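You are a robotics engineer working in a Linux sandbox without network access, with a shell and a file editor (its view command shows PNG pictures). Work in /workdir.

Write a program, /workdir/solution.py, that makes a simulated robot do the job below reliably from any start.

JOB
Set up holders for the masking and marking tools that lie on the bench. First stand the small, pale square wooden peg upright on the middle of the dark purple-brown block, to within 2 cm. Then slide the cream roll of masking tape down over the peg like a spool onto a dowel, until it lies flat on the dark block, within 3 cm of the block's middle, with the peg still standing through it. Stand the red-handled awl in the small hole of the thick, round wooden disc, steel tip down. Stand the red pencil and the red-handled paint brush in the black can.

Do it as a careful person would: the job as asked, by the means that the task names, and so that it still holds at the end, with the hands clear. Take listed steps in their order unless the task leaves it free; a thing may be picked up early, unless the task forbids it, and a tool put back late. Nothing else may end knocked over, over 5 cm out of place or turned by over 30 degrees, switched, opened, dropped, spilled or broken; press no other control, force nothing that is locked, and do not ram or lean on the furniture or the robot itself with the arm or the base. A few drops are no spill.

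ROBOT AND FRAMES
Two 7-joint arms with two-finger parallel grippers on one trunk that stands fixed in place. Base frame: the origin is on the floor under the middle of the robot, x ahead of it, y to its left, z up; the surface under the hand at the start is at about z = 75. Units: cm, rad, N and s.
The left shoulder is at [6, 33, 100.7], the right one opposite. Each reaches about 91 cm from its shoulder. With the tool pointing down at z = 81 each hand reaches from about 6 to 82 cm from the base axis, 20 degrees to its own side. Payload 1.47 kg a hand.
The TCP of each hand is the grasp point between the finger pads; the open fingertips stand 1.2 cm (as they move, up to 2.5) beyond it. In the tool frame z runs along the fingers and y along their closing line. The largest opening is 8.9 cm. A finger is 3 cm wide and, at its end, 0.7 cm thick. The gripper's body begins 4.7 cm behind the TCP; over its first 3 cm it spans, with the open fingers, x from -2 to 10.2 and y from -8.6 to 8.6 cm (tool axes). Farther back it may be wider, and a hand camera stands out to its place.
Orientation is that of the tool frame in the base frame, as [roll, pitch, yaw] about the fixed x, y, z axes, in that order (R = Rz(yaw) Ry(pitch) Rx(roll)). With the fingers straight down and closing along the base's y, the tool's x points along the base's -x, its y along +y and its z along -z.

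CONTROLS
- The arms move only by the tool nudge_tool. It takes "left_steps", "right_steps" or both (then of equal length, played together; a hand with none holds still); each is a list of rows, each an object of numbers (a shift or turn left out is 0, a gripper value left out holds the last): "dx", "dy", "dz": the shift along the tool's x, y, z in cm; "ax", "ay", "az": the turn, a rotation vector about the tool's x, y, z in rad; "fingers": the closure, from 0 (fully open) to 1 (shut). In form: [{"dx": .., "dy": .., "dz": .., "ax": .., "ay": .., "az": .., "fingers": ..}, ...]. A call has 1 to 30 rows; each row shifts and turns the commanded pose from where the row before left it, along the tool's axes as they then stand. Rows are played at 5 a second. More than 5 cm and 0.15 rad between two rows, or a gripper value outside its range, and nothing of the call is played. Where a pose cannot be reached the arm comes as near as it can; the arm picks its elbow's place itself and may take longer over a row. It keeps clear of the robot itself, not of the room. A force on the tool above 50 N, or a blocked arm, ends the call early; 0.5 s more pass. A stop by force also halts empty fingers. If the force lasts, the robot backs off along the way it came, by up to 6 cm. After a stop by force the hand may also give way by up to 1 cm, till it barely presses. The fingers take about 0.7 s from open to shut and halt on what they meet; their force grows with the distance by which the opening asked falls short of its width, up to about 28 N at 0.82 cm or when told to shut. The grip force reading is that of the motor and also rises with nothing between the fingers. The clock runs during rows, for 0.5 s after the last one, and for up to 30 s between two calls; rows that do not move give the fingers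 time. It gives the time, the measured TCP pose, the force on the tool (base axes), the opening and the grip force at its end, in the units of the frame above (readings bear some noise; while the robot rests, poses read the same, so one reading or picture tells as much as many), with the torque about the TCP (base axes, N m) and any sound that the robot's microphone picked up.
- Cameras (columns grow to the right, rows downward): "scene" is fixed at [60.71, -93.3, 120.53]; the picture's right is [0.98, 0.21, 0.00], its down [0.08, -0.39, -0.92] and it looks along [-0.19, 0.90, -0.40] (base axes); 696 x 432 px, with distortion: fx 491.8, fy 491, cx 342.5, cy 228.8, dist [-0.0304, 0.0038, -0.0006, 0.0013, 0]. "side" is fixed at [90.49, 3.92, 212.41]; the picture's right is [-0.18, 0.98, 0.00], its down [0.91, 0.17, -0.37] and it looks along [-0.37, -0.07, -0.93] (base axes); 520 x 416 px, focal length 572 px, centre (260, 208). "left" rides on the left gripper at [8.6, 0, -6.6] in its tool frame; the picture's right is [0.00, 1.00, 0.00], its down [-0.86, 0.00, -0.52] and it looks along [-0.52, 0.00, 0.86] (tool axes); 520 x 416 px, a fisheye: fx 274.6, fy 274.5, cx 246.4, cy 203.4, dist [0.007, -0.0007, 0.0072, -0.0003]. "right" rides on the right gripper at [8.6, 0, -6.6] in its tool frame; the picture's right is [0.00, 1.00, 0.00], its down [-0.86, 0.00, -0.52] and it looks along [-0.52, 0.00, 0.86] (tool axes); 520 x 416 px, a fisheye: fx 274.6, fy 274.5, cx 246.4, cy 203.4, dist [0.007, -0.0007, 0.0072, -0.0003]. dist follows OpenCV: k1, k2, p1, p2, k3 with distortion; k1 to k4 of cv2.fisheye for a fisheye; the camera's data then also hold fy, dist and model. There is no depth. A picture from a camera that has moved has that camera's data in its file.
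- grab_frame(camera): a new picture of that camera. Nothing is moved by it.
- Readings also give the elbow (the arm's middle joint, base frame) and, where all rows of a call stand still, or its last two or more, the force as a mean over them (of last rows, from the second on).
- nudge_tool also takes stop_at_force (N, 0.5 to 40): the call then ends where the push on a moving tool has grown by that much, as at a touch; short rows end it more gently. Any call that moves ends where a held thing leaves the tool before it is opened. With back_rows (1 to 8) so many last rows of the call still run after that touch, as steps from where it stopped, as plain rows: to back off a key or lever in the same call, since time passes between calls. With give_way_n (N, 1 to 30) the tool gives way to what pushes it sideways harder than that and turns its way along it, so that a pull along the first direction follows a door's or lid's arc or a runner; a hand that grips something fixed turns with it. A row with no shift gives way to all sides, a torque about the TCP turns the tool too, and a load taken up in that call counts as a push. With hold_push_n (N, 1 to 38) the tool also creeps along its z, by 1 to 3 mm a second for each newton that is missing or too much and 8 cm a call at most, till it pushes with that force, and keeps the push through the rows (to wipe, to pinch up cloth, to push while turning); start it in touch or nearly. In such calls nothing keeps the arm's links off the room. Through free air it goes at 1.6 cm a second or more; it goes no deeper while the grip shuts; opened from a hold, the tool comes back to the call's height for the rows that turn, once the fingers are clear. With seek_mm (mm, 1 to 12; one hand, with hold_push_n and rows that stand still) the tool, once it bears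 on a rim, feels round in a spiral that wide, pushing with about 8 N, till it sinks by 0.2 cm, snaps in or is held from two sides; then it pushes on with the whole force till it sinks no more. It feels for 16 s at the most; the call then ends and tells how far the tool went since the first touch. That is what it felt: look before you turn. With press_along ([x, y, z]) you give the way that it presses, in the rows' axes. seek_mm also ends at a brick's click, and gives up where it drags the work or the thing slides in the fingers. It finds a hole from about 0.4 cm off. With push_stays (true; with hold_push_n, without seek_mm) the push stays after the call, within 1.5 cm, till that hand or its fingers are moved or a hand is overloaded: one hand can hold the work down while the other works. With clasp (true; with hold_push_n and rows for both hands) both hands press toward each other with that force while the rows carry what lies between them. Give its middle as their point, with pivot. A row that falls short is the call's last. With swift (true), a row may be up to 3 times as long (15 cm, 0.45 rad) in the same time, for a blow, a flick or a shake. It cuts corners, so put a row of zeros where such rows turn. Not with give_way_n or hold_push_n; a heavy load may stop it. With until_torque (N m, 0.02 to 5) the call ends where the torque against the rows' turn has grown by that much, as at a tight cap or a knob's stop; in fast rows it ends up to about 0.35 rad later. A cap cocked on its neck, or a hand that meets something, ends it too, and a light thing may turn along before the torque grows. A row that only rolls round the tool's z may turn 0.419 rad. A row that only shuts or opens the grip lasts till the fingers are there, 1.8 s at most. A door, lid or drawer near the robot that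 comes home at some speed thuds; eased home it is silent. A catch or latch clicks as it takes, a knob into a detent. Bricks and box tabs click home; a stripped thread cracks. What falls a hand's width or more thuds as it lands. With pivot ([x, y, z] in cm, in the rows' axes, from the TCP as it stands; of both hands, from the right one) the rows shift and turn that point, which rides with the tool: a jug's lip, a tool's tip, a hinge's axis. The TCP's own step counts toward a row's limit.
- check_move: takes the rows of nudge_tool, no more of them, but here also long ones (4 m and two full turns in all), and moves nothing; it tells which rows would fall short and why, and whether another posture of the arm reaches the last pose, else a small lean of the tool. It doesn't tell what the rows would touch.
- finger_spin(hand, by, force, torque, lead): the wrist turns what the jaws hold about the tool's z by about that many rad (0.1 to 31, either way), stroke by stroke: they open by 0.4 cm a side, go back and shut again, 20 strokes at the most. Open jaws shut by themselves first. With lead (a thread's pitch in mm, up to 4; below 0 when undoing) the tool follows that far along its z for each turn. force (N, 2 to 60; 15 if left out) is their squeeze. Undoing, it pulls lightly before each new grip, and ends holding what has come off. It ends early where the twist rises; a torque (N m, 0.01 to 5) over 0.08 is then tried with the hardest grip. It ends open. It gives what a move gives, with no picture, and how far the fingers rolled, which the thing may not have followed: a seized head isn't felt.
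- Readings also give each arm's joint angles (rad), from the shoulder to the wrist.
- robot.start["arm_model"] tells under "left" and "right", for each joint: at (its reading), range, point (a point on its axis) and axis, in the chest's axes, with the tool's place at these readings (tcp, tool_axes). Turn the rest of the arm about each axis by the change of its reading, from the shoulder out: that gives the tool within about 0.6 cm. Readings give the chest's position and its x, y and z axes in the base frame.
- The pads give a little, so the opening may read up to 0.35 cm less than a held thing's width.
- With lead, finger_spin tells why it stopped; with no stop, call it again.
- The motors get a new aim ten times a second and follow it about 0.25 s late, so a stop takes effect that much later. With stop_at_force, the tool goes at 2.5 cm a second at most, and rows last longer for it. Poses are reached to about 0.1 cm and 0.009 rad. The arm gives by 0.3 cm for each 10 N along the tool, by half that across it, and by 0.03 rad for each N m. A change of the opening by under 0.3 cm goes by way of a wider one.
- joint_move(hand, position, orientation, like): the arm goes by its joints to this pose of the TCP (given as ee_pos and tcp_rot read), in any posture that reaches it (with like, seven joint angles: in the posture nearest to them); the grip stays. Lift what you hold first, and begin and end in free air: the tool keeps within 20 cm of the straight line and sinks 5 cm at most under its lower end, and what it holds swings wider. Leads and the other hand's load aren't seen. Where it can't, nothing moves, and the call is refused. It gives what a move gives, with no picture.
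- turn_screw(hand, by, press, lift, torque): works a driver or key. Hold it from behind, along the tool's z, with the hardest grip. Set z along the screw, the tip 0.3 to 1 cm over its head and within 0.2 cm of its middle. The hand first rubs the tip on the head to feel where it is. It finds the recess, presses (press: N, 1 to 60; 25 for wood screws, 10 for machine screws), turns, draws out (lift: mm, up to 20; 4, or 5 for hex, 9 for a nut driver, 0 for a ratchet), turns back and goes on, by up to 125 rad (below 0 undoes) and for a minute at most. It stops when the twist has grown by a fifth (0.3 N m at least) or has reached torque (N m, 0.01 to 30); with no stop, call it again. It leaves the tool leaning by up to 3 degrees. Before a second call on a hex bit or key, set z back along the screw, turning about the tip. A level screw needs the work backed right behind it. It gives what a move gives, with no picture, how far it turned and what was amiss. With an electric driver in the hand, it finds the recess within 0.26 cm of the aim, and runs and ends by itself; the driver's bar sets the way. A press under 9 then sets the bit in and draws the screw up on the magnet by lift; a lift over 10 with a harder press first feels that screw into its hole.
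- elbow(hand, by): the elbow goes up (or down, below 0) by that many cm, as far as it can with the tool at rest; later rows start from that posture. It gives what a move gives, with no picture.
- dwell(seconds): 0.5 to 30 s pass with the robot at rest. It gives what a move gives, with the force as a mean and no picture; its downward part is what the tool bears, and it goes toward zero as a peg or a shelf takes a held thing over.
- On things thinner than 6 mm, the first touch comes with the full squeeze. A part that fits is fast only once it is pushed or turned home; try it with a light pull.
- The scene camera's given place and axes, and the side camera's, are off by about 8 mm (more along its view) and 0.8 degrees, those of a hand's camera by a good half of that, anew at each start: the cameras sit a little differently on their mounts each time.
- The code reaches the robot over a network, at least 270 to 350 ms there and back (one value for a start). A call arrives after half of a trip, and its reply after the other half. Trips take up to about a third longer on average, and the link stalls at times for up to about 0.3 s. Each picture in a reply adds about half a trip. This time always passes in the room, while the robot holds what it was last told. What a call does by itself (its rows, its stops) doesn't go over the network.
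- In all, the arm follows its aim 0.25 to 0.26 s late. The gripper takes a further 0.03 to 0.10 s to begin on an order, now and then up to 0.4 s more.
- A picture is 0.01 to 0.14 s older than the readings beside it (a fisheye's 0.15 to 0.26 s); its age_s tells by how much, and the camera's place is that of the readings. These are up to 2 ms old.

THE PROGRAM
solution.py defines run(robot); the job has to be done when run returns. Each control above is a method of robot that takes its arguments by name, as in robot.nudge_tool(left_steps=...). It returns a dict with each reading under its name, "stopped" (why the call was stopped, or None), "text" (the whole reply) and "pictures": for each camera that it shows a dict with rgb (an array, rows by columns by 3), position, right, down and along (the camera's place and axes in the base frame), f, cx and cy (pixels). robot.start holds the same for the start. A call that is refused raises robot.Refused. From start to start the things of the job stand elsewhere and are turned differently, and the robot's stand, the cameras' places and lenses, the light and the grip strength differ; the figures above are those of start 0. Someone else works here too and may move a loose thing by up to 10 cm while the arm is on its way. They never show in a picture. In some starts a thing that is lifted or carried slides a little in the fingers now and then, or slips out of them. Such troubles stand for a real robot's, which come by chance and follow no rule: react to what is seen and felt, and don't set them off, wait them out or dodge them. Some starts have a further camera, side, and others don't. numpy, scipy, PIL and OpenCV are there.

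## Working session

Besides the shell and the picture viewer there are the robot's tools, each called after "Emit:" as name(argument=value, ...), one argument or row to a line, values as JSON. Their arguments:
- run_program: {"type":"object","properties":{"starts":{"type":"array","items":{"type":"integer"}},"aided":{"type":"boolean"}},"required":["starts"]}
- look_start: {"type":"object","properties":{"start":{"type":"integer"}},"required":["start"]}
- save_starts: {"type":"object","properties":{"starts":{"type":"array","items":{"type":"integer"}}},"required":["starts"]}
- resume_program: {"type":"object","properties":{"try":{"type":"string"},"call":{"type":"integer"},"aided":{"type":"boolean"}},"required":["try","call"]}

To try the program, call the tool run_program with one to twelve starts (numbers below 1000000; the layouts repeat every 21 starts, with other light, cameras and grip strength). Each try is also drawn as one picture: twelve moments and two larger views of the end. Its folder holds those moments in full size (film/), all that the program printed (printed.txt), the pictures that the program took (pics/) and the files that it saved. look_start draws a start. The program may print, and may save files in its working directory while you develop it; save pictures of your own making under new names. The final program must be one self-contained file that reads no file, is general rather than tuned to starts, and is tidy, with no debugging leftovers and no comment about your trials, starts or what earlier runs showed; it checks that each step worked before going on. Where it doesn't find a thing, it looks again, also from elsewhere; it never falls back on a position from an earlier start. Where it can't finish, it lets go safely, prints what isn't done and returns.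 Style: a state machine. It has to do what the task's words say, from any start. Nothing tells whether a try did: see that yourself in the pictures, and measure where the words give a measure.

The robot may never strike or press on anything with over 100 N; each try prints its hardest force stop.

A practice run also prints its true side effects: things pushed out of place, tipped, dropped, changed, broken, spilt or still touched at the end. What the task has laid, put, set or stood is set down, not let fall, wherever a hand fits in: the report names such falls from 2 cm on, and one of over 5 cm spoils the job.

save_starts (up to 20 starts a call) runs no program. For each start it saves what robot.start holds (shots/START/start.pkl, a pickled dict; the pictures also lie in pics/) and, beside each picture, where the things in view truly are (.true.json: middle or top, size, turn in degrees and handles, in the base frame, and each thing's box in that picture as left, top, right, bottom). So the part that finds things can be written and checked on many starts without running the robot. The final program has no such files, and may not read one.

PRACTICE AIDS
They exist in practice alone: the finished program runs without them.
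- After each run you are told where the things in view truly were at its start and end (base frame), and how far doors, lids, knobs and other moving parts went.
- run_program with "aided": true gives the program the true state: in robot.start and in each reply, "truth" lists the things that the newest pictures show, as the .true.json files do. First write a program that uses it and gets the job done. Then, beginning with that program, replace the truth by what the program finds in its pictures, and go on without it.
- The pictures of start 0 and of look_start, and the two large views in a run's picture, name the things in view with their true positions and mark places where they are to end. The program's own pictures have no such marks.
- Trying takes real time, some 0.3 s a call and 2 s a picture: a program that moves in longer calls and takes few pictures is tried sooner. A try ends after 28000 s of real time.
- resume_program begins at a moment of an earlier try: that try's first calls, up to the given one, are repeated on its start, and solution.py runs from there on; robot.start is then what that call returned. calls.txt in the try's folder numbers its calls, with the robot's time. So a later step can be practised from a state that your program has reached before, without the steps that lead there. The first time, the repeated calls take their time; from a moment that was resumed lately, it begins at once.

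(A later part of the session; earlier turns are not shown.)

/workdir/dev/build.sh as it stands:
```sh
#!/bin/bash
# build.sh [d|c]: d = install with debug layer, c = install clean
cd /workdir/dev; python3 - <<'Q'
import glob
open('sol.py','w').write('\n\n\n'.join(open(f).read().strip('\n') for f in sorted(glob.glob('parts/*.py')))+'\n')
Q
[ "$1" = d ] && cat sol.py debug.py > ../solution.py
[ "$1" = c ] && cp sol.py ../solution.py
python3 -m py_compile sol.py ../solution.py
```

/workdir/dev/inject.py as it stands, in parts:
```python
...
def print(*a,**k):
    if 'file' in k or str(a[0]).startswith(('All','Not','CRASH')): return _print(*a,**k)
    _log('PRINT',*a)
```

View /tmp/m.png

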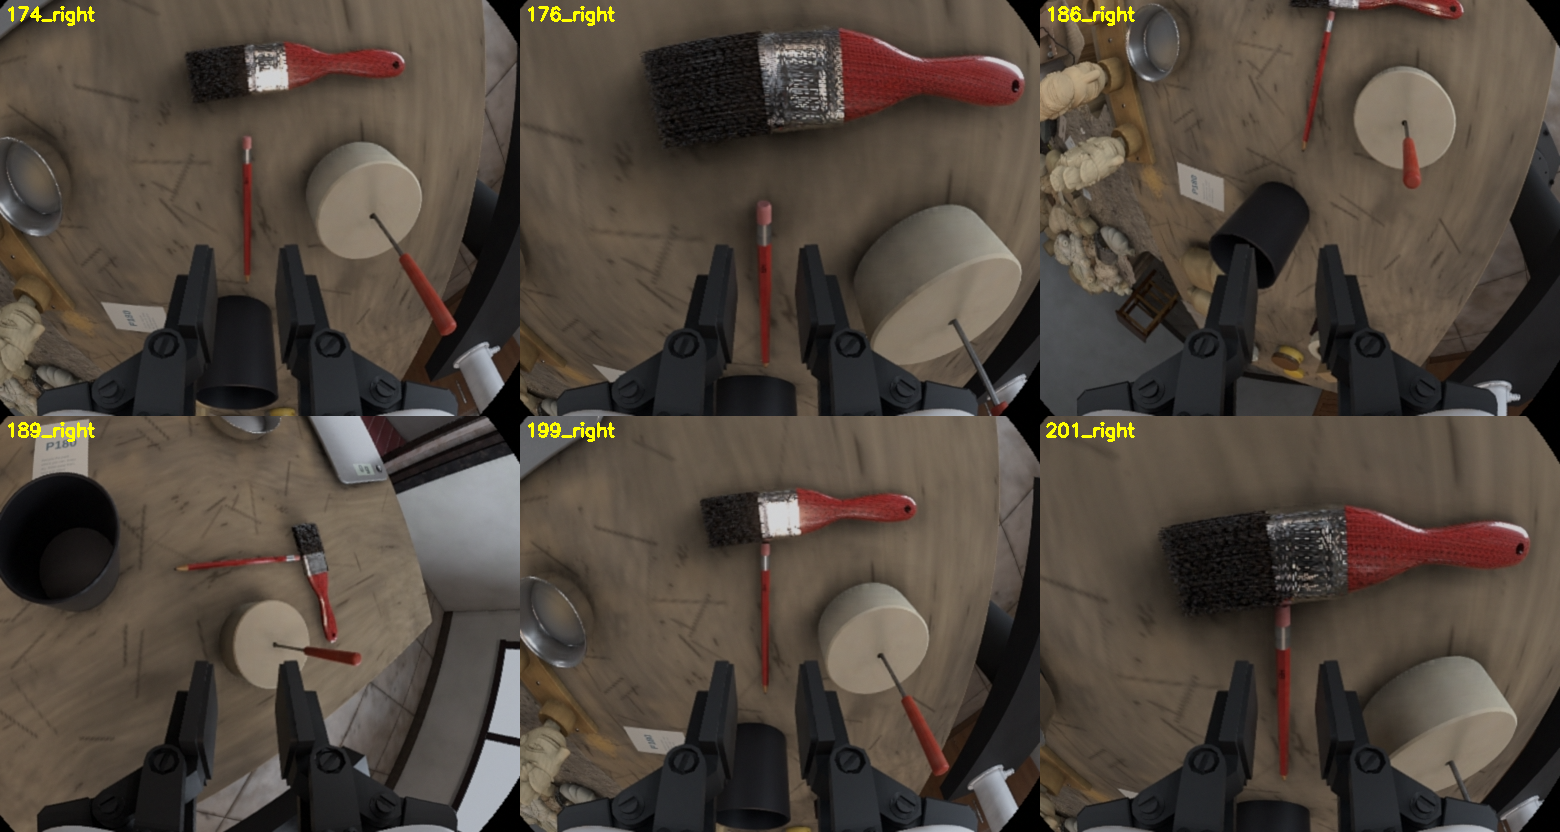

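```bash
cd /workdir/dev; bash build.sh c; rm -rf parts_022; cp -r parts parts_022; cp sol.py solution_022.py; cd ..; awk 'length>100' solution.py | wc -l; md5sum solution.py; diff dev/solution_020.py solution.py
```

```text
0
ba410d5e46500d30e9d5febb848c276a  solution.py
1664c1664
<                 and norm((self.foot - self.holder.position)[:2]) < self.holder.shape.radius + 0.5)
---
>                 and self.offset() < self.holder.shape.radius)
```

Emit:
run_program(
  starts=[700,701,702,703,704,705,706,707,708,709,710,711],
  aided=false,
)

```text
start 700: the program ran to its end; ended at 648 s after 263 calls; force stops 0; side effects: none; picture: runs/022_start700/film.png
truly, at the start (base frame, cm): upright wood block middle [61.9, 0.9, 78.9], turned 170.0 degrees; dark wood block middle [40.4, 4.3, 77.2], turned 22.0 degrees; masking tape middle [31.1, 22.2, 76.2], turned -158.0 degrees; red-handled awl middle [47.5, -7.0, 75.4], turned -90.0 degrees; bored round plinth middle [43.8, -17.8, 77.3], turned 123.0 degrees; pencil middle [59.6, -50.1, 75.4], turned -152.0 degrees; black can middle [62.3, -30.2, 81.0], turned 72.0 degrees; paint brush middle [44.1, -46.5, 75.7], turned -98.0 degrees; wax tin lid middle [60.0, 33.0, 78.8], turned -90.0 degrees
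truly, at the end (base frame, cm): upright wood block middle [40.4, 4.4, 83.4], turned -178.0 degrees; dark wood block middle [40.4, 4.3, 77.2], turned 22.0 degrees; masking tape middle [41.0, 4.7, 80.7], turned -139.0 degrees; red-handled awl middle [43.6, -17.1, 84.0], turned 30.0 degrees; bored round plinth middle [43.8, -17.8, 77.3], turned 123.0 degrees; pencil middle [64.7, -29.6, 82.9], turned -95.0 degrees; black can middle [62.3, -30.2, 81.0], turned 72.0 degrees; paint brush middle [63.4, -30.3, 83.0], turned -177.0 degrees; wax cake middle [59.0, 46.0, 75.9], turned -90.0 degrees
truly, parts that move: kitchen scale tare button slides from 0 (shut) to 2 (open) mm: -0 at the start, -0 to -0 on the way, -0 at the end
stand the peg on the block: done
slide the tape over the peg: done
GRASP: the left hand was stopped: stopped in row 1 (left hand): the held thing left the tool; the commanded pose is now the measured one
stand the awl in the disc: done
stand the pencil in the can: done
GRASP: the right hand was stopped: stopped in row 1 (right hand): the held thing left the tool; the commanded pose is now the measured one
stand the pencil in the can: done
stand the brush in the can: done
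slide the tape over the peg: done
stand the awl in the disc: done
All done.

start 701: the program ran to its end; ended at 525 s after 224 calls; force stops 0; side effects: none; picture: runs/022_start701/film.png
truly, at the start (base frame, cm): upright wood block middle [49.3, -1.1, 78.9], turned -148.0 degrees; dark wood block middle [50.9, 10.5, 77.2], turned -39.0 degrees; masking tape middle [42.4, 26.6, 76.2], turned 57.0 degrees; red-handled awl middle [52.5, -7.0, 75.4], turned -90.0 degrees; bored round plinth middle [47.6, -32.9, 77.3], turned -22.0 degrees; pencil middle [58.7, -32.1, 75.4], turned 77.0 degrees; black can middle [63.8, -16.5, 81.0], turned -11.0 degrees; paint brush middle [51.3, -45.5, 75.7], turned -7.0 degrees
truly, at the end (base frame, cm): upright wood block middle [50.9, 10.5, 83.4], turned -136.0 degrees; dark wood block middle [50.9, 10.5, 77.2], turned -39.0 degrees; masking tape middle [51.7, 11.2, 80.7], turned 90.0 degrees; red-handled awl middle [47.3, -32.8, 84.1], turned -164.0 degrees; bored round plinth middle [47.7, -32.9, 77.3], turned -22.0 degrees; pencil middle [66.2, -16.7, 82.9], turned 106.0 degrees; black can middle [63.8, -16.5, 81.0], turned -10.0 degrees; paint brush middle [64.9, -16.2, 83.0], turned -177.0 degrees
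truly, parts that move: kitchen scale tare button slides from 0 (shut) to 2 (open) mm: -0 at the start, -0 to -0 on the way, -0 at the end
stand the peg on the block: done
slide the tape over the peg: done
stand the awl in the disc: done
stand the pencil in the can: done
stand the brush in the can: done
slide the tape over the peg: done
stand the awl in the disc: done
All done.

start 702: the program ran to its end; ended at 522 s after 219 calls; force stops 0; side effects: none; picture: runs/022_start702/film.png
truly, at the start (base frame, cm): upright wood block middle [50.3, 24.2, 78.9], turned -120.0 degrees; dark wood block middle [53.0, 11.5, 77.2], turned 176.0 degrees; masking tape middle [31.5, 26.6, 76.2], turned -30.0 degrees; red-handled awl middle [47.5, -7.0, 75.4], turned -90.0 degrees; bored round plinth middle [34.2, -38.4, 77.3], turned -26.0 degrees; pencil middle [59.0, -39.9, 75.4], turned 69.0 degrees; black can middle [61.8, -17.7, 81.0], turned -180.0 degrees; paint brush middle [51.3, -36.0, 75.7], turned -83.0 degrees; wax tin lid middle [60.0, 33.0, 78.8], turned -90.0 degrees
truly, at the end (base frame, cm): upright wood block middle [53.0, 11.4, 83.4], turned -135.0 degrees; dark wood block middle [53.0, 11.5, 77.2], turned 176.0 degrees; masking tape middle [52.6, 10.6, 80.7], turned -42.0 degrees; red-handled awl middle [34.3, -37.6, 84.0], turned -143.0 degrees; bored round plinth middle [34.2, -38.4, 77.3], turned -26.0 degrees; pencil middle [62.2, -18.3, 82.4], turned 128.0 degrees; black can middle [61.8, -17.7, 81.0], turned -180.0 degrees; paint brush middle [60.7, -20.0, 84.2], turned 71.0 degrees; wax cake middle [59.0, 46.0, 75.9], turned -90.0 degrees
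truly, parts that move: kitchen scale tare button slides from 0 (shut) to 2 (open) mm: -0 at the start, -0 to -0 on the way, -0 at the end
stand the peg on the block: done
slide the tape over the peg: done
stand the awl in the disc: done
stand the pencil in the can: done
stand the brush in the can: done
slide the tape over the peg: done
stand the awl in the disc: done
All done.

start 703: the program ran to its end; ended at 482 s after 206 calls; force stops 0; side effects: none; picture: runs/022_start703/film.png
truly, at the start (base frame, cm): upright wood block middle [59.1, -2.5, 78.9], turned 102.0 degrees; dark wood block middle [38.4, 20.2, 77.2], turned -156.0 degrees; masking tape middle [43.3, 44.4, 76.2], turned 104.0 degrees; red-handled awl middle [47.5, -2.0, 75.4], turned -90.0 degrees; bored round plinth middle [30.1, -30.5, 77.3], turned 3.0 degrees; pencil middle [58.8, -30.3, 75.4], turned 12.0 degrees; black can middle [52.9, -14.8, 81.0], turned 111.0 degrees; paint brush middle [44.5, -49.5, 75.7], turned -30.0 degrees
truly, at the end (base frame, cm): upright wood block middle [38.4, 20.2, 83.4], turned 134.0 degrees; dark wood block middle [38.4, 20.2, 77.2], turned -156.0 degrees; masking tape middle [39.1, 19.9, 80.7], turned 30.0 degrees; red-handled awl middle [30.6, -31.0, 84.0], turned -20.0 degrees; bored round plinth middle [30.1, -30.5, 77.3], turned 3.0 degrees; pencil middle [52.0, -13.0, 83.2], turned 110.0 degrees; black can middle [52.9, -14.8, 81.0], turned 111.0 degrees; paint brush middle [50.0, -14.5, 84.2], turned -14.0 degrees; wax cake middle [59.0, 51.0, 75.9], turned -90.0 degrees; wax tin lid middle [60.0, 38.0, 78.8], turned -90.0 degrees
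truly, parts that move: kitchen scale tare button slides from 0 (shut) to 2 (open) mm: -0 at the start, -0 to -0 on the way, -0 at the end
stand the peg on the block: done
slide the tape over the peg: done
stand the awl in the disc: done
stand the pencil in the can: done
stand the brush in the can: done
slide the tape over the peg: done
stand the awl in the disc: done
All done.

start 704: the program ran to its end; ended at 495 s after 216 calls; force stops 0; side effects: none; picture: runs/022_start704/film.png
truly, at the start (base frame, cm): upright wood block middle [53.1, 2.9, 78.9], turned 127.0 degrees; dark wood block middle [30.0, 5.6, 77.2], turned 94.0 degrees; masking tape middle [43.7, 23.4, 76.2], turned 166.0 degrees; red-handled awl middle [47.5, -7.0, 75.4], turned -90.0 degrees; bored round plinth middle [41.7, -19.8, 77.3], turned 86.0 degrees; pencil middle [60.1, -34.0, 75.4], turned -173.0 degrees; black can middle [62.2, -21.3, 81.0], turned -103.0 degrees; paint brush middle [50.4, -49.1, 75.7], turned -39.0 degrees
truly, at the end (base frame, cm): upright wood block middle [29.9, 5.6, 83.4], turned 149.0 degrees; dark wood block middle [30.0, 5.6, 77.2], turned 94.0 degrees; masking tape middle [30.7, 5.4, 80.7], turned 122.0 degrees; red-handled awl middle [41.8, -19.0, 84.0], turned -24.0 degrees; bored round plinth middle [41.7, -19.8, 77.3], turned 86.0 degrees; pencil middle [62.0, -20.6, 82.5], turned -79.0 degrees; black can middle [62.2, -21.3, 81.0], turned -103.0 degrees; paint brush middle [63.9, -19.0, 84.2], turned 52.0 degrees; wax cake middle [59.0, 46.0, 75.9], turned -90.0 degrees
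truly, parts that move: kitchen scale tare button slides from 0 (shut) to 2 (open) mm: -0 at the start, -0 to -0 on the way, -0 at the end
stand the peg on the block: done
slide the tape over the peg: done
stand the awl in the disc: done
stand the pencil in the can: done
stand the brush in the can: done
slide the tape over the peg: done
stand the awl in the disc: done
All done.

start 705: the program ran to its end; ended at 509 s after 218 calls; force stops 0; side effects: none; picture: runs/022_start705/film.png
truly, at the start (base frame, cm): upright wood block middle [61.8, 19.9, 78.9], turned -147.0 degrees; dark wood block middle [51.4, 8.9, 77.2], turned 160.0 degrees; masking tape middle [41.3, 30.4, 76.2], turned 61.0 degrees; red-handled awl middle [42.5, -2.0, 75.4], turned -90.0 degrees; bored round plinth middle [29.4, -33.8, 77.3], turned 45.0 degrees; pencil middle [53.5, -29.2, 75.4], turned -8.0 degrees; black can middle [56.3, -16.2, 81.0], turned -98.0 degrees; paint brush middle [47.2, -41.6, 75.7], turned 48.0 degrees; wax cake middle [54.0, 51.0, 75.9], turned -90.0 degrees; wax tin lid middle [55.0, 38.0, 78.8], turned -90.0 degrees; wax tin middle [55.0, 38.0, 77.0], turned -90.0 degrees
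truly, at the end (base frame, cm): upright wood block middle [51.4, 9.0, 83.4], turned -165.0 degrees; dark wood block middle [51.4, 8.9, 77.2], turned 160.0 degrees; masking tape middle [50.7, 8.5, 80.7], turned 50.0 degrees; red-handled awl middle [28.8, -34.2, 84.0], turned -22.0 degrees; bored round plinth middle [29.4, -33.8, 77.3], turned 45.0 degrees; pencil middle [55.6, -14.2, 83.2], turned 100.0 degrees; black can middle [56.3, -16.2, 81.0], turned -98.0 degrees; paint brush middle [59.4, -15.0, 84.1], turned -147.0 degrees; wax cake middle [54.0, 51.0, 75.9], turned -90.0 degrees; wax tin lid middle [55.0, 38.0, 78.8], turned -90.0 degrees; wax tin middle [55.0, 38.0, 77.0], turned -90.0 degrees; kitchen scale tare button middle [57.4, -66.5, 76.9], slid to -0.0 (shut 0.0, open 0.2)
truly, parts that move: kitchen scale tare button slides from 0 (shut) to 2 (open) mm: -0 at the start, -0 to -0 on the way, -0 at the end
stand the peg on the block: done
slide the tape over the peg: done
stand the awl in the disc: done
stand the pencil in the can: done
stand the brush in the can: done
slide the tape over the peg: done
stand the awl in the disc: done
All done.

start 706: the program ran to its end; ended at 485 s after 213 calls; force stops 0; side effects: none; picture: runs/022_start706/film.png
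truly, at the start (base frame, cm): upright wood block middle [38.4, 10.6, 78.9], turned 111.0 degrees; dark wood block middle [25.9, 5.9, 77.2], turned 20.0 degrees; masking tape middle [38.2, 31.7, 76.2], turned -54.0 degrees; red-handled awl middle [42.5, -2.0, 75.4], turned -90.0 degrees; bored round plinth middle [27.2, -20.6, 77.3], turned -167.0 degrees; pencil middle [71.4, -7.8, 75.4], turned 179.0 degrees; black can middle [46.1, -15.3, 81.0], turned -78.0 degrees; paint brush middle [46.1, -39.0, 75.7], turned 6.0 degrees; wax tin lid middle [55.0, 38.0, 78.8], turned -90.0 degrees
truly, at the end (base frame, cm): upright wood block middle [25.9, 5.9, 83.4], turned 91.0 degrees; dark wood block middle [25.9, 5.9, 77.2], turned 20.0 degrees; masking tape middle [26.1, 5.2, 80.7], turned -19.0 degrees; red-handled awl middle [27.4, -20.9, 84.1], turned -31.0 degrees; bored round plinth middle [27.2, -20.6, 77.3], turned -167.0 degrees; pencil middle [44.2, -14.5, 83.1], turned 150.0 degrees; black can middle [46.1, -15.3, 81.0], turned -78.0 degrees; paint brush middle [46.4, -11.8, 84.2], turned -96.0 degrees; wax cake middle [54.0, 51.0, 75.9], turned -90.0 degrees; wax tin lid middle [55.0, 38.0, 78.8], turned -90.0 degrees; wax tin middle [55.0, 38.0, 77.0], turned -90.0 degrees; kitchen scale tare button middle [57.4, -66.5, 76.9], slid to -0.0 (shut 0.0, open 0.2)
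truly, parts that move: kitchen scale tare button slides from 0 (shut) to 2 (open) mm: -0 at the start, -0 to -0 on the way, -0 at the end
stand the peg on the block: done
slide the tape over the peg: done
stand the awl in the disc: done
stand the pencil in the can: done
stand the brush in the can: done
slide the tape over the peg: done
stand the awl in the disc: done
All done.

start 707: the program ran to its end; ended at 514 s after 218 calls; force stops 0; side effects: none; picture: runs/022_start707/film.png
truly, at the start (base frame, cm): upright wood block middle [71.5, 30.3, 78.9], turned -89.0 degrees; dark wood block middle [36.4, 5.3, 77.2], turned 40.0 degrees; masking tape middle [60.7, 13.6, 76.2], turned 69.0 degrees; red-handled awl middle [52.5, -2.0, 75.4], turned -90.0 degrees; bored round plinth middle [38.0, -19.9, 77.3], turned 5.0 degrees; pencil middle [63.5, -34.6, 75.4], turned 36.0 degrees; black can middle [60.9, -10.7, 81.0], turned 3.0 degrees; paint brush middle [53.1, -50.9, 75.7], turned 14.0 degrees
truly, at the end (base frame, cm): upright wood block middle [36.3, 5.4, 83.4], turned -132.0 degrees; dark wood block middle [36.4, 5.3, 77.2], turned 40.0 degrees; masking tape middle [37.0, 4.9, 80.7], turned 10.0 degrees; red-handled awl middle [37.3, -20.1, 84.0], turned -118.0 degrees; bored round plinth middle [38.0, -19.9, 77.3], turned 5.0 degrees; pencil middle [60.8, -11.4, 82.5], turned 101.0 degrees; black can middle [60.9, -10.7, 81.0], turned 3.0 degrees; paint brush middle [63.1, -11.5, 84.2], turned -11.0 degrees
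truly, parts that move: kitchen scale tare button slides from 0 (shut) to 2 (open) mm: -0 at the start, -0 to -0 on the way, -0 at the end
stand the peg on the block: done
slide the tape over the peg: done
stand the awl in the disc: done
stand the pencil in the can: done
stand the brush in the can: done
slide the tape over the peg: done
stand the awl in the disc: done
All done.

start 708: the program ran to its end; ended at 643 s after 274 calls; force stops 0; side effects: none; picture: runs/022_start708/film.png
truly, at the start (base frame, cm): upright wood block middle [51.9, 32.8, 78.9], turned -171.0 degrees; dark wood block middle [31.9, 7.6, 77.2], turned 28.0 degrees; masking tape middle [35.9, 30.8, 76.2], turned 112.0 degrees; red-handled awl middle [47.5, 3.0, 75.4], turned -90.0 degrees; bored round plinth middle [32.1, -10.3, 77.3], turned -86.0 degrees; pencil middle [73.0, -20.1, 75.4], turned -23.0 degrees; black can middle [51.4, -5.5, 81.0], turned 102.0 degrees; paint brush middle [46.9, -24.3, 75.7], turned -36.0 degrees
truly, at the end (base frame, cm): upright wood block middle [32.0, 7.6, 83.4], turned 150.0 degrees; dark wood block middle [31.9, 7.6, 77.2], turned 28.0 degrees; masking tape middle [32.8, 7.3, 80.7], turned 85.0 degrees; red-handled awl middle [32.2, -10.0, 84.1], turned -163.0 degrees; bored round plinth middle [32.1, -10.3, 77.3], turned -86.0 degrees; pencil middle [51.4, -4.7, 82.5], turned -72.0 degrees; black can middle [51.4, -5.5, 81.0], turned 102.0 degrees; paint brush middle [53.5, -4.2, 84.2], turned -131.0 degrees; wax tin lid middle [60.0, 43.0, 78.8], turned -90.0 degrees; wax cake middle [59.0, 56.0, 75.9], turned -90.0 degrees; wax tin middle [60.0, 43.0, 77.0], turned -90.0 degrees
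truly, parts that move: kitchen scale tare button slides from 0 (shut) to 2 (open) mm: -0 at the start, -0 to -0 on the way, -0 at the end
stand the peg on the block: done
slide the tape over the peg: done
stand the awl in the disc: done
APPROACH: the pencil is not where it was
There seems to be no way to stand the pencil in the can.
stand the pencil in the can: done
stand the brush in the can: done
slide the tape over the peg: done
stand the awl in the disc: done
All done.

start 709: the program ran to its end; ended at 604 s after 246 calls; force stops 0; side effects: none; picture: runs/022_start709/film.png
truly, at the start (base frame, cm): upright wood block middle [60.5, 29.6, 78.9], turned -14.0 degrees; dark wood block middle [36.7, 7.7, 77.2], turned -119.0 degrees; masking tape middle [46.0, 26.1, 76.2], turned -164.0 degrees; red-handled awl middle [52.5, -2.0, 75.4], turned -90.0 degrees; bored round plinth middle [41.1, -31.3, 77.3], turned -29.0 degrees; pencil middle [69.1, -26.0, 75.4], turned 94.0 degrees; black can middle [58.3, -18.4, 81.0], turned 2.0 degrees; paint brush middle [56.9, -35.3, 75.7], turned 46.0 degrees
truly, at the end (base frame, cm): upright wood block middle [36.9, 7.7, 83.4], turned -45.0 degrees; dark wood block middle [36.7, 7.7, 77.2], turned -119.0 degrees; masking tape middle [37.3, 6.9, 80.7], turned 148.0 degrees; red-handled awl middle [40.4, -31.3, 84.0], turned -131.0 degrees; bored round plinth middle [41.1, -31.3, 77.3], turned -29.0 degrees; pencil middle [60.8, -19.0, 82.9], turned 97.0 degrees; black can middle [58.3, -18.4, 81.0], turned 2.0 degrees; paint brush middle [59.4, -18.6, 83.0], turned 163.0 degrees
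truly, parts that move: kitchen scale tare button slides from 0 (shut) to 2 (open) mm: -0 at the start, -0 to -0 on the way, -0 at the end
stand the peg on the block: done
slide the tape over the peg: done
stand the awl in the disc: done
stand the pencil in the can: done
APPROACH: the brush is not where it was
stand the brush in the can: done
slide the tape over the peg: done
stand the awl in the disc: done
All done.

start 710: the program ran to its end; ended at 829 s after 325 calls; force stops 0; side effects: none; picture: runs/022_start710/film.png
truly, at the start (base frame, cm): upright wood block middle [70.1, 12.5, 78.9], turned 98.0 degrees; dark wood block middle [44.6, 5.8, 77.2], turned -177.0 degrees; masking tape middle [48.6, 30.2, 76.2], turned 43.0 degrees; red-handled awl middle [52.5, -7.0, 75.4], turned -90.0 degrees; bored round plinth middle [36.5, -24.5, 77.3], turned -159.0 degrees; pencil middle [52.4, -45.4, 75.4], turned 161.0 degrees; black can middle [56.0, -27.1, 81.0], turned 168.0 degrees; paint brush middle [46.8, -55.5, 75.7], turned -19.0 degrees
truly, at the end (base frame, cm): upright wood block middle [44.7, 5.7, 83.4], turned 105.0 degrees; dark wood block middle [44.6, 5.8, 77.2], turned -177.0 degrees; masking tape middle [44.6, 6.7, 80.7], turned -9.0 degrees; red-handled awl middle [36.3, -24.8, 84.1], turned -154.0 degrees; bored round plinth middle [36.5, -24.5, 77.3], turned -159.0 degrees; pencil middle [55.7, -26.5, 82.4], turned -65.0 degrees; black can middle [56.0, -27.1, 81.0], turned 168.0 degrees; paint brush middle [54.2, -28.6, 84.2], turned 38.0 degrees
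truly, parts that move: kitchen scale tare button slides from 0 (shut) to 2 (open) mm: -0 at the start, -0 to -0 on the way, -0 at the end
stand the peg on the block: done
slide the tape over the peg: done
stand the awl in the disc: done
APPROACH: the pencil is not where it was
GRASP: the right hand was stopped: stopped in row 3 (right hand): the held thing left the tool; the commanded pose is now the measured one
CARRY: the right arm did not arrive: stopped (right hand): the held thing left the tool; the commanded pose is now the measured one
GRASP: the right hand was stopped: stopped in row 1 (right hand): the held thing left the tool; the commanded pose is now the measured one
stand the pencil in the can: done
stand the brush in the can: done
slide the tape over the peg: done
stand the awl in the disc: done
All done.

start 711: the program ran to its end; ended at 656 s after 273 calls; force stops 0; side effects: none; picture: runs/022_start711/film.png
truly, at the start (base frame, cm): upright wood block middle [49.8, 4.3, 78.9], turned 120.0 degrees; dark wood block middle [26.7, 0.0, 77.2], turned -86.0 degrees; masking tape middle [51.7, 20.6, 76.2], turned -88.0 degrees; red-handled awl middle [42.5, -2.0, 75.4], turned -90.0 degrees; bored round plinth middle [30.8, -14.6, 77.3], turned 103.0 degrees; pencil middle [47.8, -45.4, 75.4], turned -78.0 degrees; black can middle [43.1, -27.8, 81.0], turned -10.0 degrees; paint brush middle [25.7, -37.5, 75.7], turned -86.0 degrees; pale torso blank middle [71.4, 5.9, 78.2], turned 96.0 degrees
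truly, at the end (base frame, cm): upright wood block middle [26.4, 0.1, 83.4], turned 169.0 degrees; dark wood block middle [26.7, 0.0, 77.2], turned -86.0 degrees; masking tape middle [27.4, -0.1, 80.7], turned -87.0 degrees; red-handled awl middle [30.5, -14.6, 84.1], turned -68.0 degrees; bored round plinth middle [30.8, -14.6, 77.3], turned 103.0 degrees; pencil middle [42.8, -29.7, 83.1], turned -96.0 degrees; black can middle [43.1, -27.8, 81.0], turned -10.0 degrees; paint brush middle [45.2, -28.5, 84.2], turned -28.0 degrees; wax cake middle [54.0, 51.0, 75.9], turned -90.0 degrees; wax tin lid middle [55.0, 38.0, 78.8], turned -90.0 degrees; wax tin middle [55.0, 38.0, 77.0], turned -90.0 degrees; kitchen scale tare button middle [57.4, -66.5, 76.9], slid to -0.0 (shut 0.0, open 0.2)
truly, parts that move: kitchen scale tare button slides from 0 (shut) to 2 (open) mm: -0 at the start, -0 to -0 on the way, -0 at the end
ALIGN: the peg has slid in the fingers
stand the peg on the block: done
GRASP: the left hand was stopped: stopped in row 7 (left hand): the held thing left the tool; the commanded pose is now the measured one
stand the peg on the block: done
CARRY: the left arm did not arrive: stopped (left hand): the held thing left the tool; the commanded pose is now the measured one
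stand the peg on the block: done
slide the tape over the peg: done
stand the awl in the disc: done
stand the pencil in the can: done
stand the brush in the can: done
slide the tape over the peg: done
stand the awl in the disc: done
All done.
```

```bash
cd /workdir; python3 - <<'Q'
import glob,cv2,numpy as np
D='/workdir/runs/022_start708/'
fs=[f for f in sorted(glob.glob(D+'pics/*.png')) if '000_' not in f]
g=[l.split()[:2] for l in open(D+'calls.txt') if 'grab' in l]
print([(a,b,f.split('/')[-1][:-4]) for (a,b),f in zip(g,fs)][36:76])
Q
```

```text
[('118', '263.0', '145_left'), ('119', '263.5', '146_right'), ('121', '266.2', '149_left'), ('122', '266.7', '150_right'), ('130', '284.8', '159_right'), ('133', '290.6', '162_right'), ('136', '299.1', '166_right'), ('138', '305.0', '168_right'), ('141', '312.1', '171_right'), ('143', '315.6', '174_right'), ('146', '320.8', '177_right'), ('149', '326.5', '180_right'), ('156', '365.3', '188_left'), ('158', '367.6', '190_left'), ('160', '370.0', '192_left'), ('162', '372.5', '194_left'), ('164', '375.5', '197_left'), ('166', '377.8', '199_left'), ('168', '380.5', '201_left'), ('170', '383.0', '203_left'), ('177', '396.2', '211_right'), ('179', '398.3', '213_right'), ('181', '401.3', '215_right'), ('183', '404.6', '217_right'), ('185', '407.4', '219_right'), ('187', '410.2', '221_right'), ('189', '412.9', '223_right'), ('191', '416.1', '225_right'), ('194', '446.0', '229_right'), ('196', '451.9', '231_right'), ('208', '475.6', '244_left'), ('209', '476.2', '245_right'), ('211', '480.7', '247_left'), ('212', '481.2', '248_right'), ('222', '512.0', '259_right'), ('225', '518.1', '262_right'), ('230', '537.2', '268_left'), ('232', '543.9', '270_left'), ('243', '568.2', '282_left'), ('244', '568.7', '283_right')]
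```

Emit:
run_program(
  starts=[712,713,714,715,716,717,718,719,720,721,722,723],
  aided=false,
)

```text
start 712: the program ran to its end; ended at 586 s after 246 calls; force stops 0; side effects: none; picture: runs/023_start712/film.png
truly, at the start (base frame, cm): upright wood block middle [36.8, 1.3, 78.9], turned 36.0 degrees; dark wood block middle [29.7, 16.1, 77.2], turned -104.0 degrees; masking tape middle [40.0, 39.5, 76.2], turned -106.0 degrees; red-handled awl middle [42.5, -7.0, 75.4], turned -90.0 degrees; bored round plinth middle [30.2, -30.3, 77.3], turned 166.0 degrees; pencil middle [53.3, -27.8, 75.4], turned -138.0 degrees; black can middle [56.2, -13.3, 81.0], turned -89.0 degrees; paint brush middle [32.5, -51.5, 75.7], turned 175.0 degrees
truly, at the end (base frame, cm): upright wood block middle [29.7, 16.1, 83.4], turned 45.0 degrees; dark wood block middle [29.7, 16.1, 77.2], turned -104.0 degrees; masking tape middle [29.3, 15.4, 80.7], turned -114.0 degrees; red-handled awl middle [29.9, -30.7, 84.1], turned -115.0 degrees; bored round plinth middle [30.2, -30.3, 77.3], turned 166.0 degrees; pencil middle [58.7, -14.4, 83.4], turned -64.0 degrees; black can middle [56.2, -13.3, 81.0], turned -89.0 degrees; paint brush middle [57.3, -13.5, 83.0], turned 164.0 degrees; wax cake middle [54.0, 46.0, 75.9], turned -90.0 degrees; wax tin lid middle [55.0, 33.0, 78.8], turned -90.0 degrees; wax tin middle [55.0, 33.0, 77.0], turned -90.0 degrees
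truly, parts that move: kitchen scale tare button slides from 0 (shut) to 2 (open) mm: -0 at the start, -0 to -0 on the way, -0 at the end
stand the peg on the block: done
slide the tape over the peg: done
GRASP: the left hand was stopped: stopped in row 8 (left hand): the held thing left the tool; the commanded pose is now the measured one
stand the awl in the disc: done
stand the pencil in the can: done
stand the brush in the can: done
slide the tape over the peg: done
stand the awl in the disc: done
All done.

start 713: the program ran to its end; ended at 559 s after 240 calls; force stops 0; side effects: none; picture: runs/023_start713/film.png
truly, at the start (base frame, cm): upright wood block middle [44.9, 23.6, 78.9], turned -121.0 degrees; dark wood block middle [25.3, 18.1, 77.2], turned -70.0 degrees; masking tape middle [27.8, 49.2, 76.2], turned -141.0 degrees; red-handled awl middle [42.5, 3.0, 75.4], turned -90.0 degrees; bored round plinth middle [25.8, -9.5, 77.3], turned 101.0 degrees; pencil middle [59.5, -30.2, 75.4], turned -89.0 degrees; black can middle [51.9, -5.8, 81.0], turned -111.0 degrees; paint brush middle [44.9, -44.1, 75.7], turned 90.0 degrees
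truly, at the end (base frame, cm): upright wood block middle [25.3, 18.2, 83.4], turned -104.0 degrees; dark wood block middle [25.3, 18.1, 77.2], turned -70.0 degrees; masking tape middle [26.2, 18.1, 80.7], turned 162.0 degrees; red-handled awl middle [26.4, -9.9, 84.0], turned -44.0 degrees; bored round plinth middle [25.8, -9.5, 77.3], turned 101.0 degrees; pencil middle [53.2, -3.9, 82.8], turned -55.0 degrees; black can middle [51.9, -5.8, 81.0], turned -111.0 degrees; paint brush middle [52.7, -5.1, 82.9], turned -137.0 degrees; wax tin lid middle [55.0, 43.0, 78.8], turned -90.0 degrees; wax cake middle [54.0, 56.0, 75.9], turned -90.0 degrees; wax tin middle [55.0, 43.0, 77.0], turned -90.0 degrees; kitchen scale tare button middle [57.4, -61.5, 76.9], slid to -0.0 (shut 0.0, open 0.2)
truly, parts that move: kitchen scale tare button slides from 0 (shut) to 2 (open) mm: -0 at the start, -0 to -0 on the way, -0 at the end
stand the peg on the block: done
slide the tape over the peg: done
stand the awl in the disc: done
GRASP: the right hand was stopped: stopped in row 4 (right hand): the held thing left the tool; the commanded pose is now the measured one
stand the pencil in the can: done
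stand the brush in the can: done
slide the tape over the peg: done
stand the awl in the disc: done
All done.

start 714: the program ran to its end; ended at 797 s after 323 calls; force stops 0; side effects: none; picture: runs/023_start714/film.png
truly, at the start (base frame, cm): upright wood block middle [59.3, 13.4, 78.9], turned -116.0 degrees; dark wood block middle [47.6, 1.3, 77.2], turned 97.0 degrees; masking tape middle [40.6, 25.9, 76.2], turned 87.0 degrees; red-handled awl middle [52.5, -7.0, 75.4], turned -90.0 degrees; bored round plinth middle [36.3, -20.7, 77.3], turned 36.0 degrees; pencil middle [64.9, -34.9, 75.4], turned 87.0 degrees; black can middle [59.0, -16.3, 81.0], turned 25.0 degrees; paint brush middle [52.9, -37.1, 75.7], turned -139.0 degrees; wax cake middle [64.0, 46.0, 75.9], turned -90.0 degrees
truly, at the end (base frame, cm): upright wood block middle [47.5, 1.3, 83.4], turned -135.0 degrees; dark wood block middle [47.6, 1.3, 77.2], turned 97.0 degrees; masking tape middle [48.2, 1.0, 80.7], turned 57.0 degrees; red-handled awl middle [36.4, -20.9, 84.1], turned 20.0 degrees; bored round plinth middle [36.3, -20.7, 77.3], turned 36.0 degrees; pencil middle [61.2, -17.4, 82.8], turned 82.0 degrees; black can middle [59.0, -16.3, 81.0], turned 25.0 degrees; paint brush middle [60.2, -16.3, 83.0], turned 172.0 degrees
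truly, parts that move: kitchen scale tare button slides from 0 (shut) to 2 (open) mm: -0 at the start, -0 to -0 on the way, -0 at the end
stand the peg on the block: done
ALIGN: the left hand was stopped: stopped in row 5 (left hand): the held thing left the tool; the commanded pose is now the measured one
stand the peg on the block: done
GRASP: the left hand was stopped: stopped in row 7 (left hand): the held thing left the tool; the commanded pose is now the measured one
stand the peg on the block: done
slide the tape over the peg: done
stand the awl in the disc: done
APPROACH: the pencil is not where it was
stand the pencil in the can: done
LOWER: the brush stopped 11.0 cm over its place
stand the brush in the can: done
slide the tape over the peg: done
stand the awl in the disc: done
All done.

start 715: the program ran to its end; ended at 501 s after 217 calls; force stops 0; side effects: none; picture: runs/023_start715/film.png
truly, at the start (base frame, cm): upright wood block middle [47.7, 1.6, 78.9], turned -165.0 degrees; dark wood block middle [34.6, 3.6, 77.2], turned 108.0 degrees; masking tape middle [42.9, 26.3, 76.2], turned 125.0 degrees; red-handled awl middle [47.5, -7.0, 75.4], turned -90.0 degrees; bored round plinth middle [33.0, -28.1, 77.3], turned 160.0 degrees; pencil middle [70.5, -29.3, 75.4], turned -165.0 degrees; black can middle [52.4, -16.2, 81.0], turned 2.0 degrees; paint brush middle [54.2, -33.0, 75.7], turned 59.0 degrees
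truly, at the end (base frame, cm): upright wood block middle [34.6, 3.7, 83.4], turned -164.0 degrees; dark wood block middle [34.6, 3.6, 77.2], turned 108.0 degrees; masking tape middle [35.5, 4.0, 80.7], turned 113.0 degrees; red-handled awl middle [32.8, -28.1, 84.1], turned -106.0 degrees; bored round plinth middle [33.0, -28.0, 77.3], turned 160.0 degrees; pencil middle [54.1, -18.1, 83.0], turned -118.0 degrees; black can middle [52.4, -16.2, 81.0], turned 2.0 degrees; paint brush middle [53.4, -16.6, 82.9], turned 155.0 degrees; wax cake middle [59.0, 46.0, 75.9], turned -90.0 degrees
truly, parts that move: kitchen scale tare button slides from 0 (shut) to 2 (open) mm: -0 at the start, -0 to -0 on the way, -0 at the end
stand the peg on the block: done
slide the tape over the peg: done
stand the awl in the disc: done
stand the pencil in the can: done
stand the brush in the can: done
slide the tape over the peg: done
stand the awl in the disc: done
All done.

start 716: the program ran to its end; ended at 557 s after 233 calls; force stops 0; side effects: none; picture: runs/023_start716/film.png
truly, at the start (base frame, cm): upright wood block middle [56.6, 34.6, 78.9], turned 118.0 degrees; dark wood block middle [38.5, 7.0, 77.2], turned -160.0 degrees; masking tape middle [63.0, 15.0, 76.2], turned -132.0 degrees; red-handled awl middle [52.5, -2.0, 75.4], turned -90.0 degrees; bored round plinth middle [44.4, -19.0, 77.3], turned -58.0 degrees; pencil middle [61.1, -34.5, 75.4], turned 153.0 degrees; black can middle [59.6, -10.9, 81.0], turned -10.0 degrees; paint brush middle [37.7, -46.3, 75.7], turned 35.0 degrees
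truly, at the end (base frame, cm): upright wood block middle [38.6, 6.9, 83.4], turned 74.0 degrees; dark wood block middle [38.5, 7.0, 77.2], turned -160.0 degrees; masking tape middle [39.3, 6.9, 80.7], turned -164.0 degrees; red-handled awl middle [44.3, -18.8, 84.1], turned -129.0 degrees; bored round plinth middle [44.4, -18.9, 77.3], turned -58.0 degrees; pencil middle [61.7, -12.1, 82.8], turned 81.0 degrees; black can middle [59.6, -10.9, 81.0], turned -10.0 degrees; paint brush middle [60.6, -11.0, 82.9], turned 173.0 degrees
truly, parts that move: kitchen scale tare button slides from 0 (shut) to 2 (open) mm: -0 at the start, -0 to -0 on the way, -0 at the end
stand the peg on the block: done
slide the tape over the peg: done
ALIGN: the awl has slid in the fingers
stand the awl in the disc: done
stand the pencil in the can: done
stand the brush in the can: done
slide the tape over the peg: done
stand the awl in the disc: done
All done.

start 717: the program ran to its end; ended at 638 s after 255 calls; force stops 0; side effects: none; picture: runs/023_start717/film.png
truly, at the start (base frame, cm): upright wood block middle [52.6, 4.1, 78.9], turned 111.0 degrees; dark wood block middle [35.2, 0.2, 77.2], turned -166.0 degrees; masking tape middle [38.0, 15.4, 76.2], turned 26.0 degrees; red-handled awl middle [47.5, -7.0, 75.4], turned -90.0 degrees; bored round plinth middle [45.6, -24.4, 77.3], turned -152.0 degrees; pencil middle [62.3, -46.6, 75.4], turned -67.0 degrees; black can middle [59.9, -17.5, 81.0], turned 5.0 degrees; paint brush middle [50.4, -43.9, 75.7], turned -82.0 degrees
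truly, at the end (base frame, cm): upright wood block middle [35.3, 0.3, 83.4], turned 92.0 degrees; dark wood block middle [35.2, 0.2, 77.2], turned -166.0 degrees; masking tape middle [35.4, 1.1, 80.7], turned 82.0 degrees; red-handled awl middle [45.8, -23.7, 84.0], turned -143.0 degrees; bored round plinth middle [45.6, -24.4, 77.3], turned -152.0 degrees; pencil middle [59.8, -16.8, 82.5], turned -81.0 degrees; black can middle [59.9, -17.5, 81.0], turned 5.0 degrees; paint brush middle [57.6, -17.0, 84.2], turned -13.0 degrees; wax cake middle [59.0, 46.0, 75.9], turned -90.0 degrees
truly, parts that move: kitchen scale tare button slides from 0 (shut) to 2 (open) mm: -0 at the start, -0 to -0 on the way, -0 at the end
stand the peg on the block: done
slide the tape over the peg: done
stand the awl in the disc: done
stand the pencil in the can: done
APPROACH: the brush is not where it was
GRASP: the right hand was stopped: stopped in row 8 (right hand): the held thing left the tool; the commanded pose is now the measured one
stand the pencil in the can: done
stand the brush in the can: done
slide the tape over the peg: done
stand the awl in the disc: done
All done.

start 718: the program ran to its end; ended at 500 s after 214 calls; force stops 0; side effects: none; picture: runs/023_start718/film.png
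truly, at the start (base frame, cm): upright wood block middle [45.1, -6.5, 78.9], turned -66.0 degrees; dark wood block middle [26.5, 5.8, 77.2], turned 150.0 degrees; masking tape middle [29.1, 22.3, 76.2], turned -158.0 degrees; red-handled awl middle [42.5, -2.0, 75.4], turned -90.0 degrees; bored round plinth middle [32.0, -10.9, 77.3], turned -77.0 degrees; pencil middle [61.9, -14.1, 75.4], turned 87.0 degrees; black can middle [46.4, -18.8, 81.0], turned -127.0 degrees; paint brush middle [43.6, -39.8, 75.7], turned 146.0 degrees; pale torso blank middle [71.4, 5.9, 78.2], turned 96.0 degrees
truly, at the end (base frame, cm): upright wood block middle [26.5, 5.7, 83.4], turned -45.0 degrees; dark wood block middle [26.5, 5.8, 77.2], turned 150.0 degrees; masking tape middle [27.2, 6.2, 80.7], turned -148.0 degrees; red-handled awl middle [31.7, -11.6, 84.0], turned -45.0 degrees; bored round plinth middle [32.0, -10.9, 77.3], turned -77.0 degrees; pencil middle [48.7, -18.1, 82.9], turned 128.0 degrees; black can middle [46.4, -18.8, 81.0], turned -126.0 degrees; paint brush middle [47.1, -17.9, 82.9], turned -131.0 degrees; wax cake middle [54.0, 51.0, 75.9], turned -90.0 degrees; wax tin lid middle [55.0, 38.0, 78.8], turned -90.0 degrees; wax tin middle [55.0, 38.0, 77.0], turned -90.0 degrees; kitchen scale tare button middle [57.4, -66.5, 76.9], slid to -0.0 (shut 0.0, open 0.2)
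truly, parts that move: kitchen scale tare button slides from 0 (shut) to 2 (open) mm: -0 at the start, -0 to -0 on the way, -0 at the end
stand the peg on the block: done
slide the tape over the peg: done
stand the awl in the disc: done
stand the pencil in the can: done
stand the brush in the can: done
slide the tape over the peg: done
stand the awl in the disc: done
All done.

start 719: the program ran to its end; ended at 615 s after 263 calls; force stops 0; side effects: none; picture: runs/023_start719/film.png
truly, at the start (base frame, cm): upright wood block middle [57.2, 29.8, 78.9], turned -133.0 degrees; dark wood block middle [38.0, -14.5, 77.2], turned -91.0 degrees; masking tape middle [40.5, 21.1, 76.2], turned 171.0 degrees; red-handled awl middle [52.5, -2.0, 75.4], turned -90.0 degrees; bored round plinth middle [53.5, -16.8, 77.3], turned 50.0 degrees; pencil middle [58.8, -40.0, 75.4], turned -84.0 degrees; black can middle [57.9, 6.7, 81.0], turned 22.0 degrees; paint brush middle [44.5, -45.6, 75.7], turned -145.0 degrees
truly, at the end (base frame, cm): upright wood block middle [38.0, -14.4, 83.4], turned -178.0 degrees; dark wood block middle [38.0, -14.5, 77.2], turned -91.0 degrees; masking tape middle [38.7, -14.1, 80.7], turned 173.0 degrees; red-handled awl middle [53.2, -16.6, 84.1], turned 22.0 degrees; bored round plinth middle [53.5, -16.8, 77.3], turned 50.0 degrees; pencil middle [60.0, 7.7, 82.8], turned -84.0 degrees; black can middle [57.9, 6.7, 81.0], turned 22.0 degrees; paint brush middle [59.1, 6.6, 83.0], turned -166.0 degrees
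truly, parts that move: kitchen scale tare button slides from 0 (shut) to 2 (open) mm: -0 at the start, -0 to -0 on the way, -0 at the end
stand the peg on the block: done
slide the tape over the peg: done
APPROACH: the awl is not where it was
stand the awl in the disc: done
stand the pencil in the can: done
stand the brush in the can: done
slide the tape over the peg: done
stand the awl in the disc: done
All done.

start 720: the program ran to its end; ended at 522 s after 225 calls; force stops 0; side effects: none; picture: runs/023_start720/film.png
truly, at the start (base frame, cm): upright wood block middle [65.5, 6.4, 78.9], turned -32.0 degrees; dark wood block middle [42.1, 16.2, 77.2], turned 145.0 degrees; masking tape middle [48.0, 36.1, 76.2], turned 36.0 degrees; red-handled awl middle [52.5, -2.0, 75.4], turned -90.0 degrees; bored round plinth middle [37.6, -30.1, 77.3], turned 95.0 degrees; pencil middle [66.4, -20.7, 75.4], turned -177.0 degrees; black can middle [65.4, -10.9, 81.0], turned -5.0 degrees; paint brush middle [53.7, -32.8, 75.7], turned -125.0 degrees
truly, at the end (base frame, cm): upright wood block middle [42.1, 16.2, 83.4], turned -28.0 degrees; dark wood block middle [42.1, 16.2, 77.2], turned 145.0 degrees; masking tape middle [42.8, 16.1, 80.7], turned -16.0 degrees; red-handled awl middle [37.3, -30.2, 84.1], turned -30.0 degrees; bored round plinth middle [37.6, -30.1, 77.3], turned 95.0 degrees; pencil middle [65.3, -11.7, 82.5], turned 102.0 degrees; black can middle [65.4, -10.9, 81.0], turned -5.0 degrees; paint brush middle [68.7, -10.9, 84.1], turned -176.0 degrees
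truly, parts that move: kitchen scale tare button slides from 0 (shut) to 2 (open) mm: -0 at the start, -0 to -0 on the way, -0 at the end
ALIGN: the peg has slid in the fingers
stand the peg on the block: done
slide the tape over the peg: done
stand the awl in the disc: done
stand the pencil in the can: done
stand the brush in the can: done
slide the tape over the peg: done
stand the awl in the disc: done
All done.

start 721: the program ran to its end; ended at 496 s after 207 calls; force stops 0; side effects: none; picture: runs/023_start721/film.png
truly, at the start (base frame, cm): upright wood block middle [61.9, 0.9, 78.9], turned 170.0 degrees; dark wood block middle [40.4, 4.3, 77.2], turned 22.0 degrees; masking tape middle [31.1, 22.2, 76.2], turned -158.0 degrees; red-handled awl middle [47.5, -7.0, 75.4], turned -90.0 degrees; bored round plinth middle [43.8, -17.8, 77.3], turned 123.0 degrees; pencil middle [59.6, -50.1, 75.4], turned -152.0 degrees; black can middle [62.3, -30.2, 81.0], turned 72.0 degrees; paint brush middle [44.1, -46.5, 75.7], turned -98.0 degrees
truly, at the end (base frame, cm): upright wood block middle [40.5, 4.3, 83.4], turned -179.0 degrees; dark wood block middle [40.4, 4.3, 77.2], turned 22.0 degrees; masking tape middle [41.3, 4.3, 80.7], turned -141.0 degrees; red-handled awl middle [44.1, -17.8, 84.1], turned -28.0 degrees; bored round plinth middle [43.7, -17.8, 77.3], turned 123.0 degrees; pencil middle [64.6, -29.7, 82.9], turned -97.0 degrees; black can middle [62.3, -30.2, 81.0], turned 72.0 degrees; paint brush middle [63.4, -30.3, 83.0], turned -178.0 degrees; wax cake middle [59.0, 46.0, 75.9], turned -90.0 degrees
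truly, parts that move: kitchen scale tare button slides from 0 (shut) to 2 (open) mm: -0 at the start, -0 to -0 on the way, -0 at the end
stand the peg on the block: done
slide the tape over the peg: done
stand the awl in the disc: done
stand the pencil in the can: done
stand the brush in the can: done
slide the tape over the peg: done
stand the awl in the disc: done
All done.

start 722: the program ran to its end; ended at 584 s after 238 calls; force stops 0; side effects: none; picture: runs/023_start722/film.png
truly, at the start (base frame, cm): upright wood block middle [49.3, -1.1, 78.9], turned -148.0 degrees; dark wood block middle [50.9, 10.5, 77.2], turned -39.0 degrees; masking tape middle [42.4, 26.6, 76.2], turned 57.0 degrees; red-handled awl middle [52.5, -7.0, 75.4], turned -90.0 degrees; bored round plinth middle [47.6, -32.9, 77.3], turned -22.0 degrees; pencil middle [58.7, -32.1, 75.4], turned 77.0 degrees; black can middle [63.8, -16.5, 81.0], turned -11.0 degrees; paint brush middle [51.3, -45.5, 75.7], turned -7.0 degrees
truly, at the end (base frame, cm): upright wood block middle [51.0, 10.4, 83.4], turned -135.0 degrees; dark wood block middle [50.9, 10.5, 77.2], turned -39.0 degrees; masking tape middle [51.5, 11.1, 80.7], turned 89.0 degrees; red-handled awl middle [47.4, -32.7, 84.1], turned -158.0 degrees; bored round plinth middle [47.6, -32.9, 77.3], turned -22.0 degrees; pencil middle [66.0, -16.5, 82.8], turned 112.0 degrees; black can middle [63.8, -16.5, 81.0], turned -10.0 degrees; paint brush middle [64.7, -15.9, 83.0], turned -161.0 degrees
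truly, parts that move: kitchen scale tare button slides from 0 (shut) to 2 (open) mm: -0 at the start, -0 to -0 on the way, -0 at the end
stand the peg on the block: done
slide the tape over the peg: done
stand the awl in the disc: done
APPROACH: the pencil is not where it was
stand the pencil in the can: done
stand the brush in the can: done
slide the tape over the peg: done
stand the awl in the disc: done
All done.

start 723: the program ran to its end; ended at 554 s after 229 calls; force stops 0; side effects: none; picture: runs/023_start723/film.png
truly, at the start (base frame, cm): upright wood block middle [50.3, 24.2, 78.9], turned -120.0 degrees; dark wood block middle [53.0, 11.5, 77.2], turned 176.0 degrees; masking tape middle [31.5, 26.6, 76.2], turned -30.0 degrees; red-handled awl middle [47.5, -7.0, 75.4], turned -90.0 degrees; bored round plinth middle [34.2, -38.4, 77.3], turned -26.0 degrees; pencil middle [59.0, -39.9, 75.4], turned 69.0 degrees; black can middle [61.8, -17.7, 81.0], turned -180.0 degrees; paint brush middle [51.3, -36.0, 75.7], turned -83.0 degrees
truly, at the end (base frame, cm): upright wood block middle [53.0, 11.6, 83.4], turned -135.0 degrees; dark wood block middle [53.0, 11.5, 77.2], turned 176.0 degrees; masking tape middle [52.5, 10.7, 80.7], turned -42.0 degrees; red-handled awl middle [34.4, -39.1, 84.0], turned -134.0 degrees; bored round plinth middle [34.2, -38.4, 77.3], turned -26.0 degrees; pencil middle [63.9, -16.5, 83.0], turned 99.0 degrees; black can middle [61.8, -17.7, 81.0], turned -180.0 degrees; paint brush middle [62.9, -17.7, 83.0], turned -173.0 degrees; wax cake middle [59.0, 46.0, 75.9], turned -90.0 degrees
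truly, parts that move: kitchen scale tare button slides from 0 (shut) to 2 (open) mm: -0 at the start, -0 to -0 on the way, -0 at the end
stand the peg on the block: done
slide the tape over the peg: done
stand the awl in the disc: done
stand the pencil in the can: done
APPROACH: the brush is not where it was
stand the brush in the can: done
slide the tape over the peg: done
stand the awl in the disc: done
All done.
```

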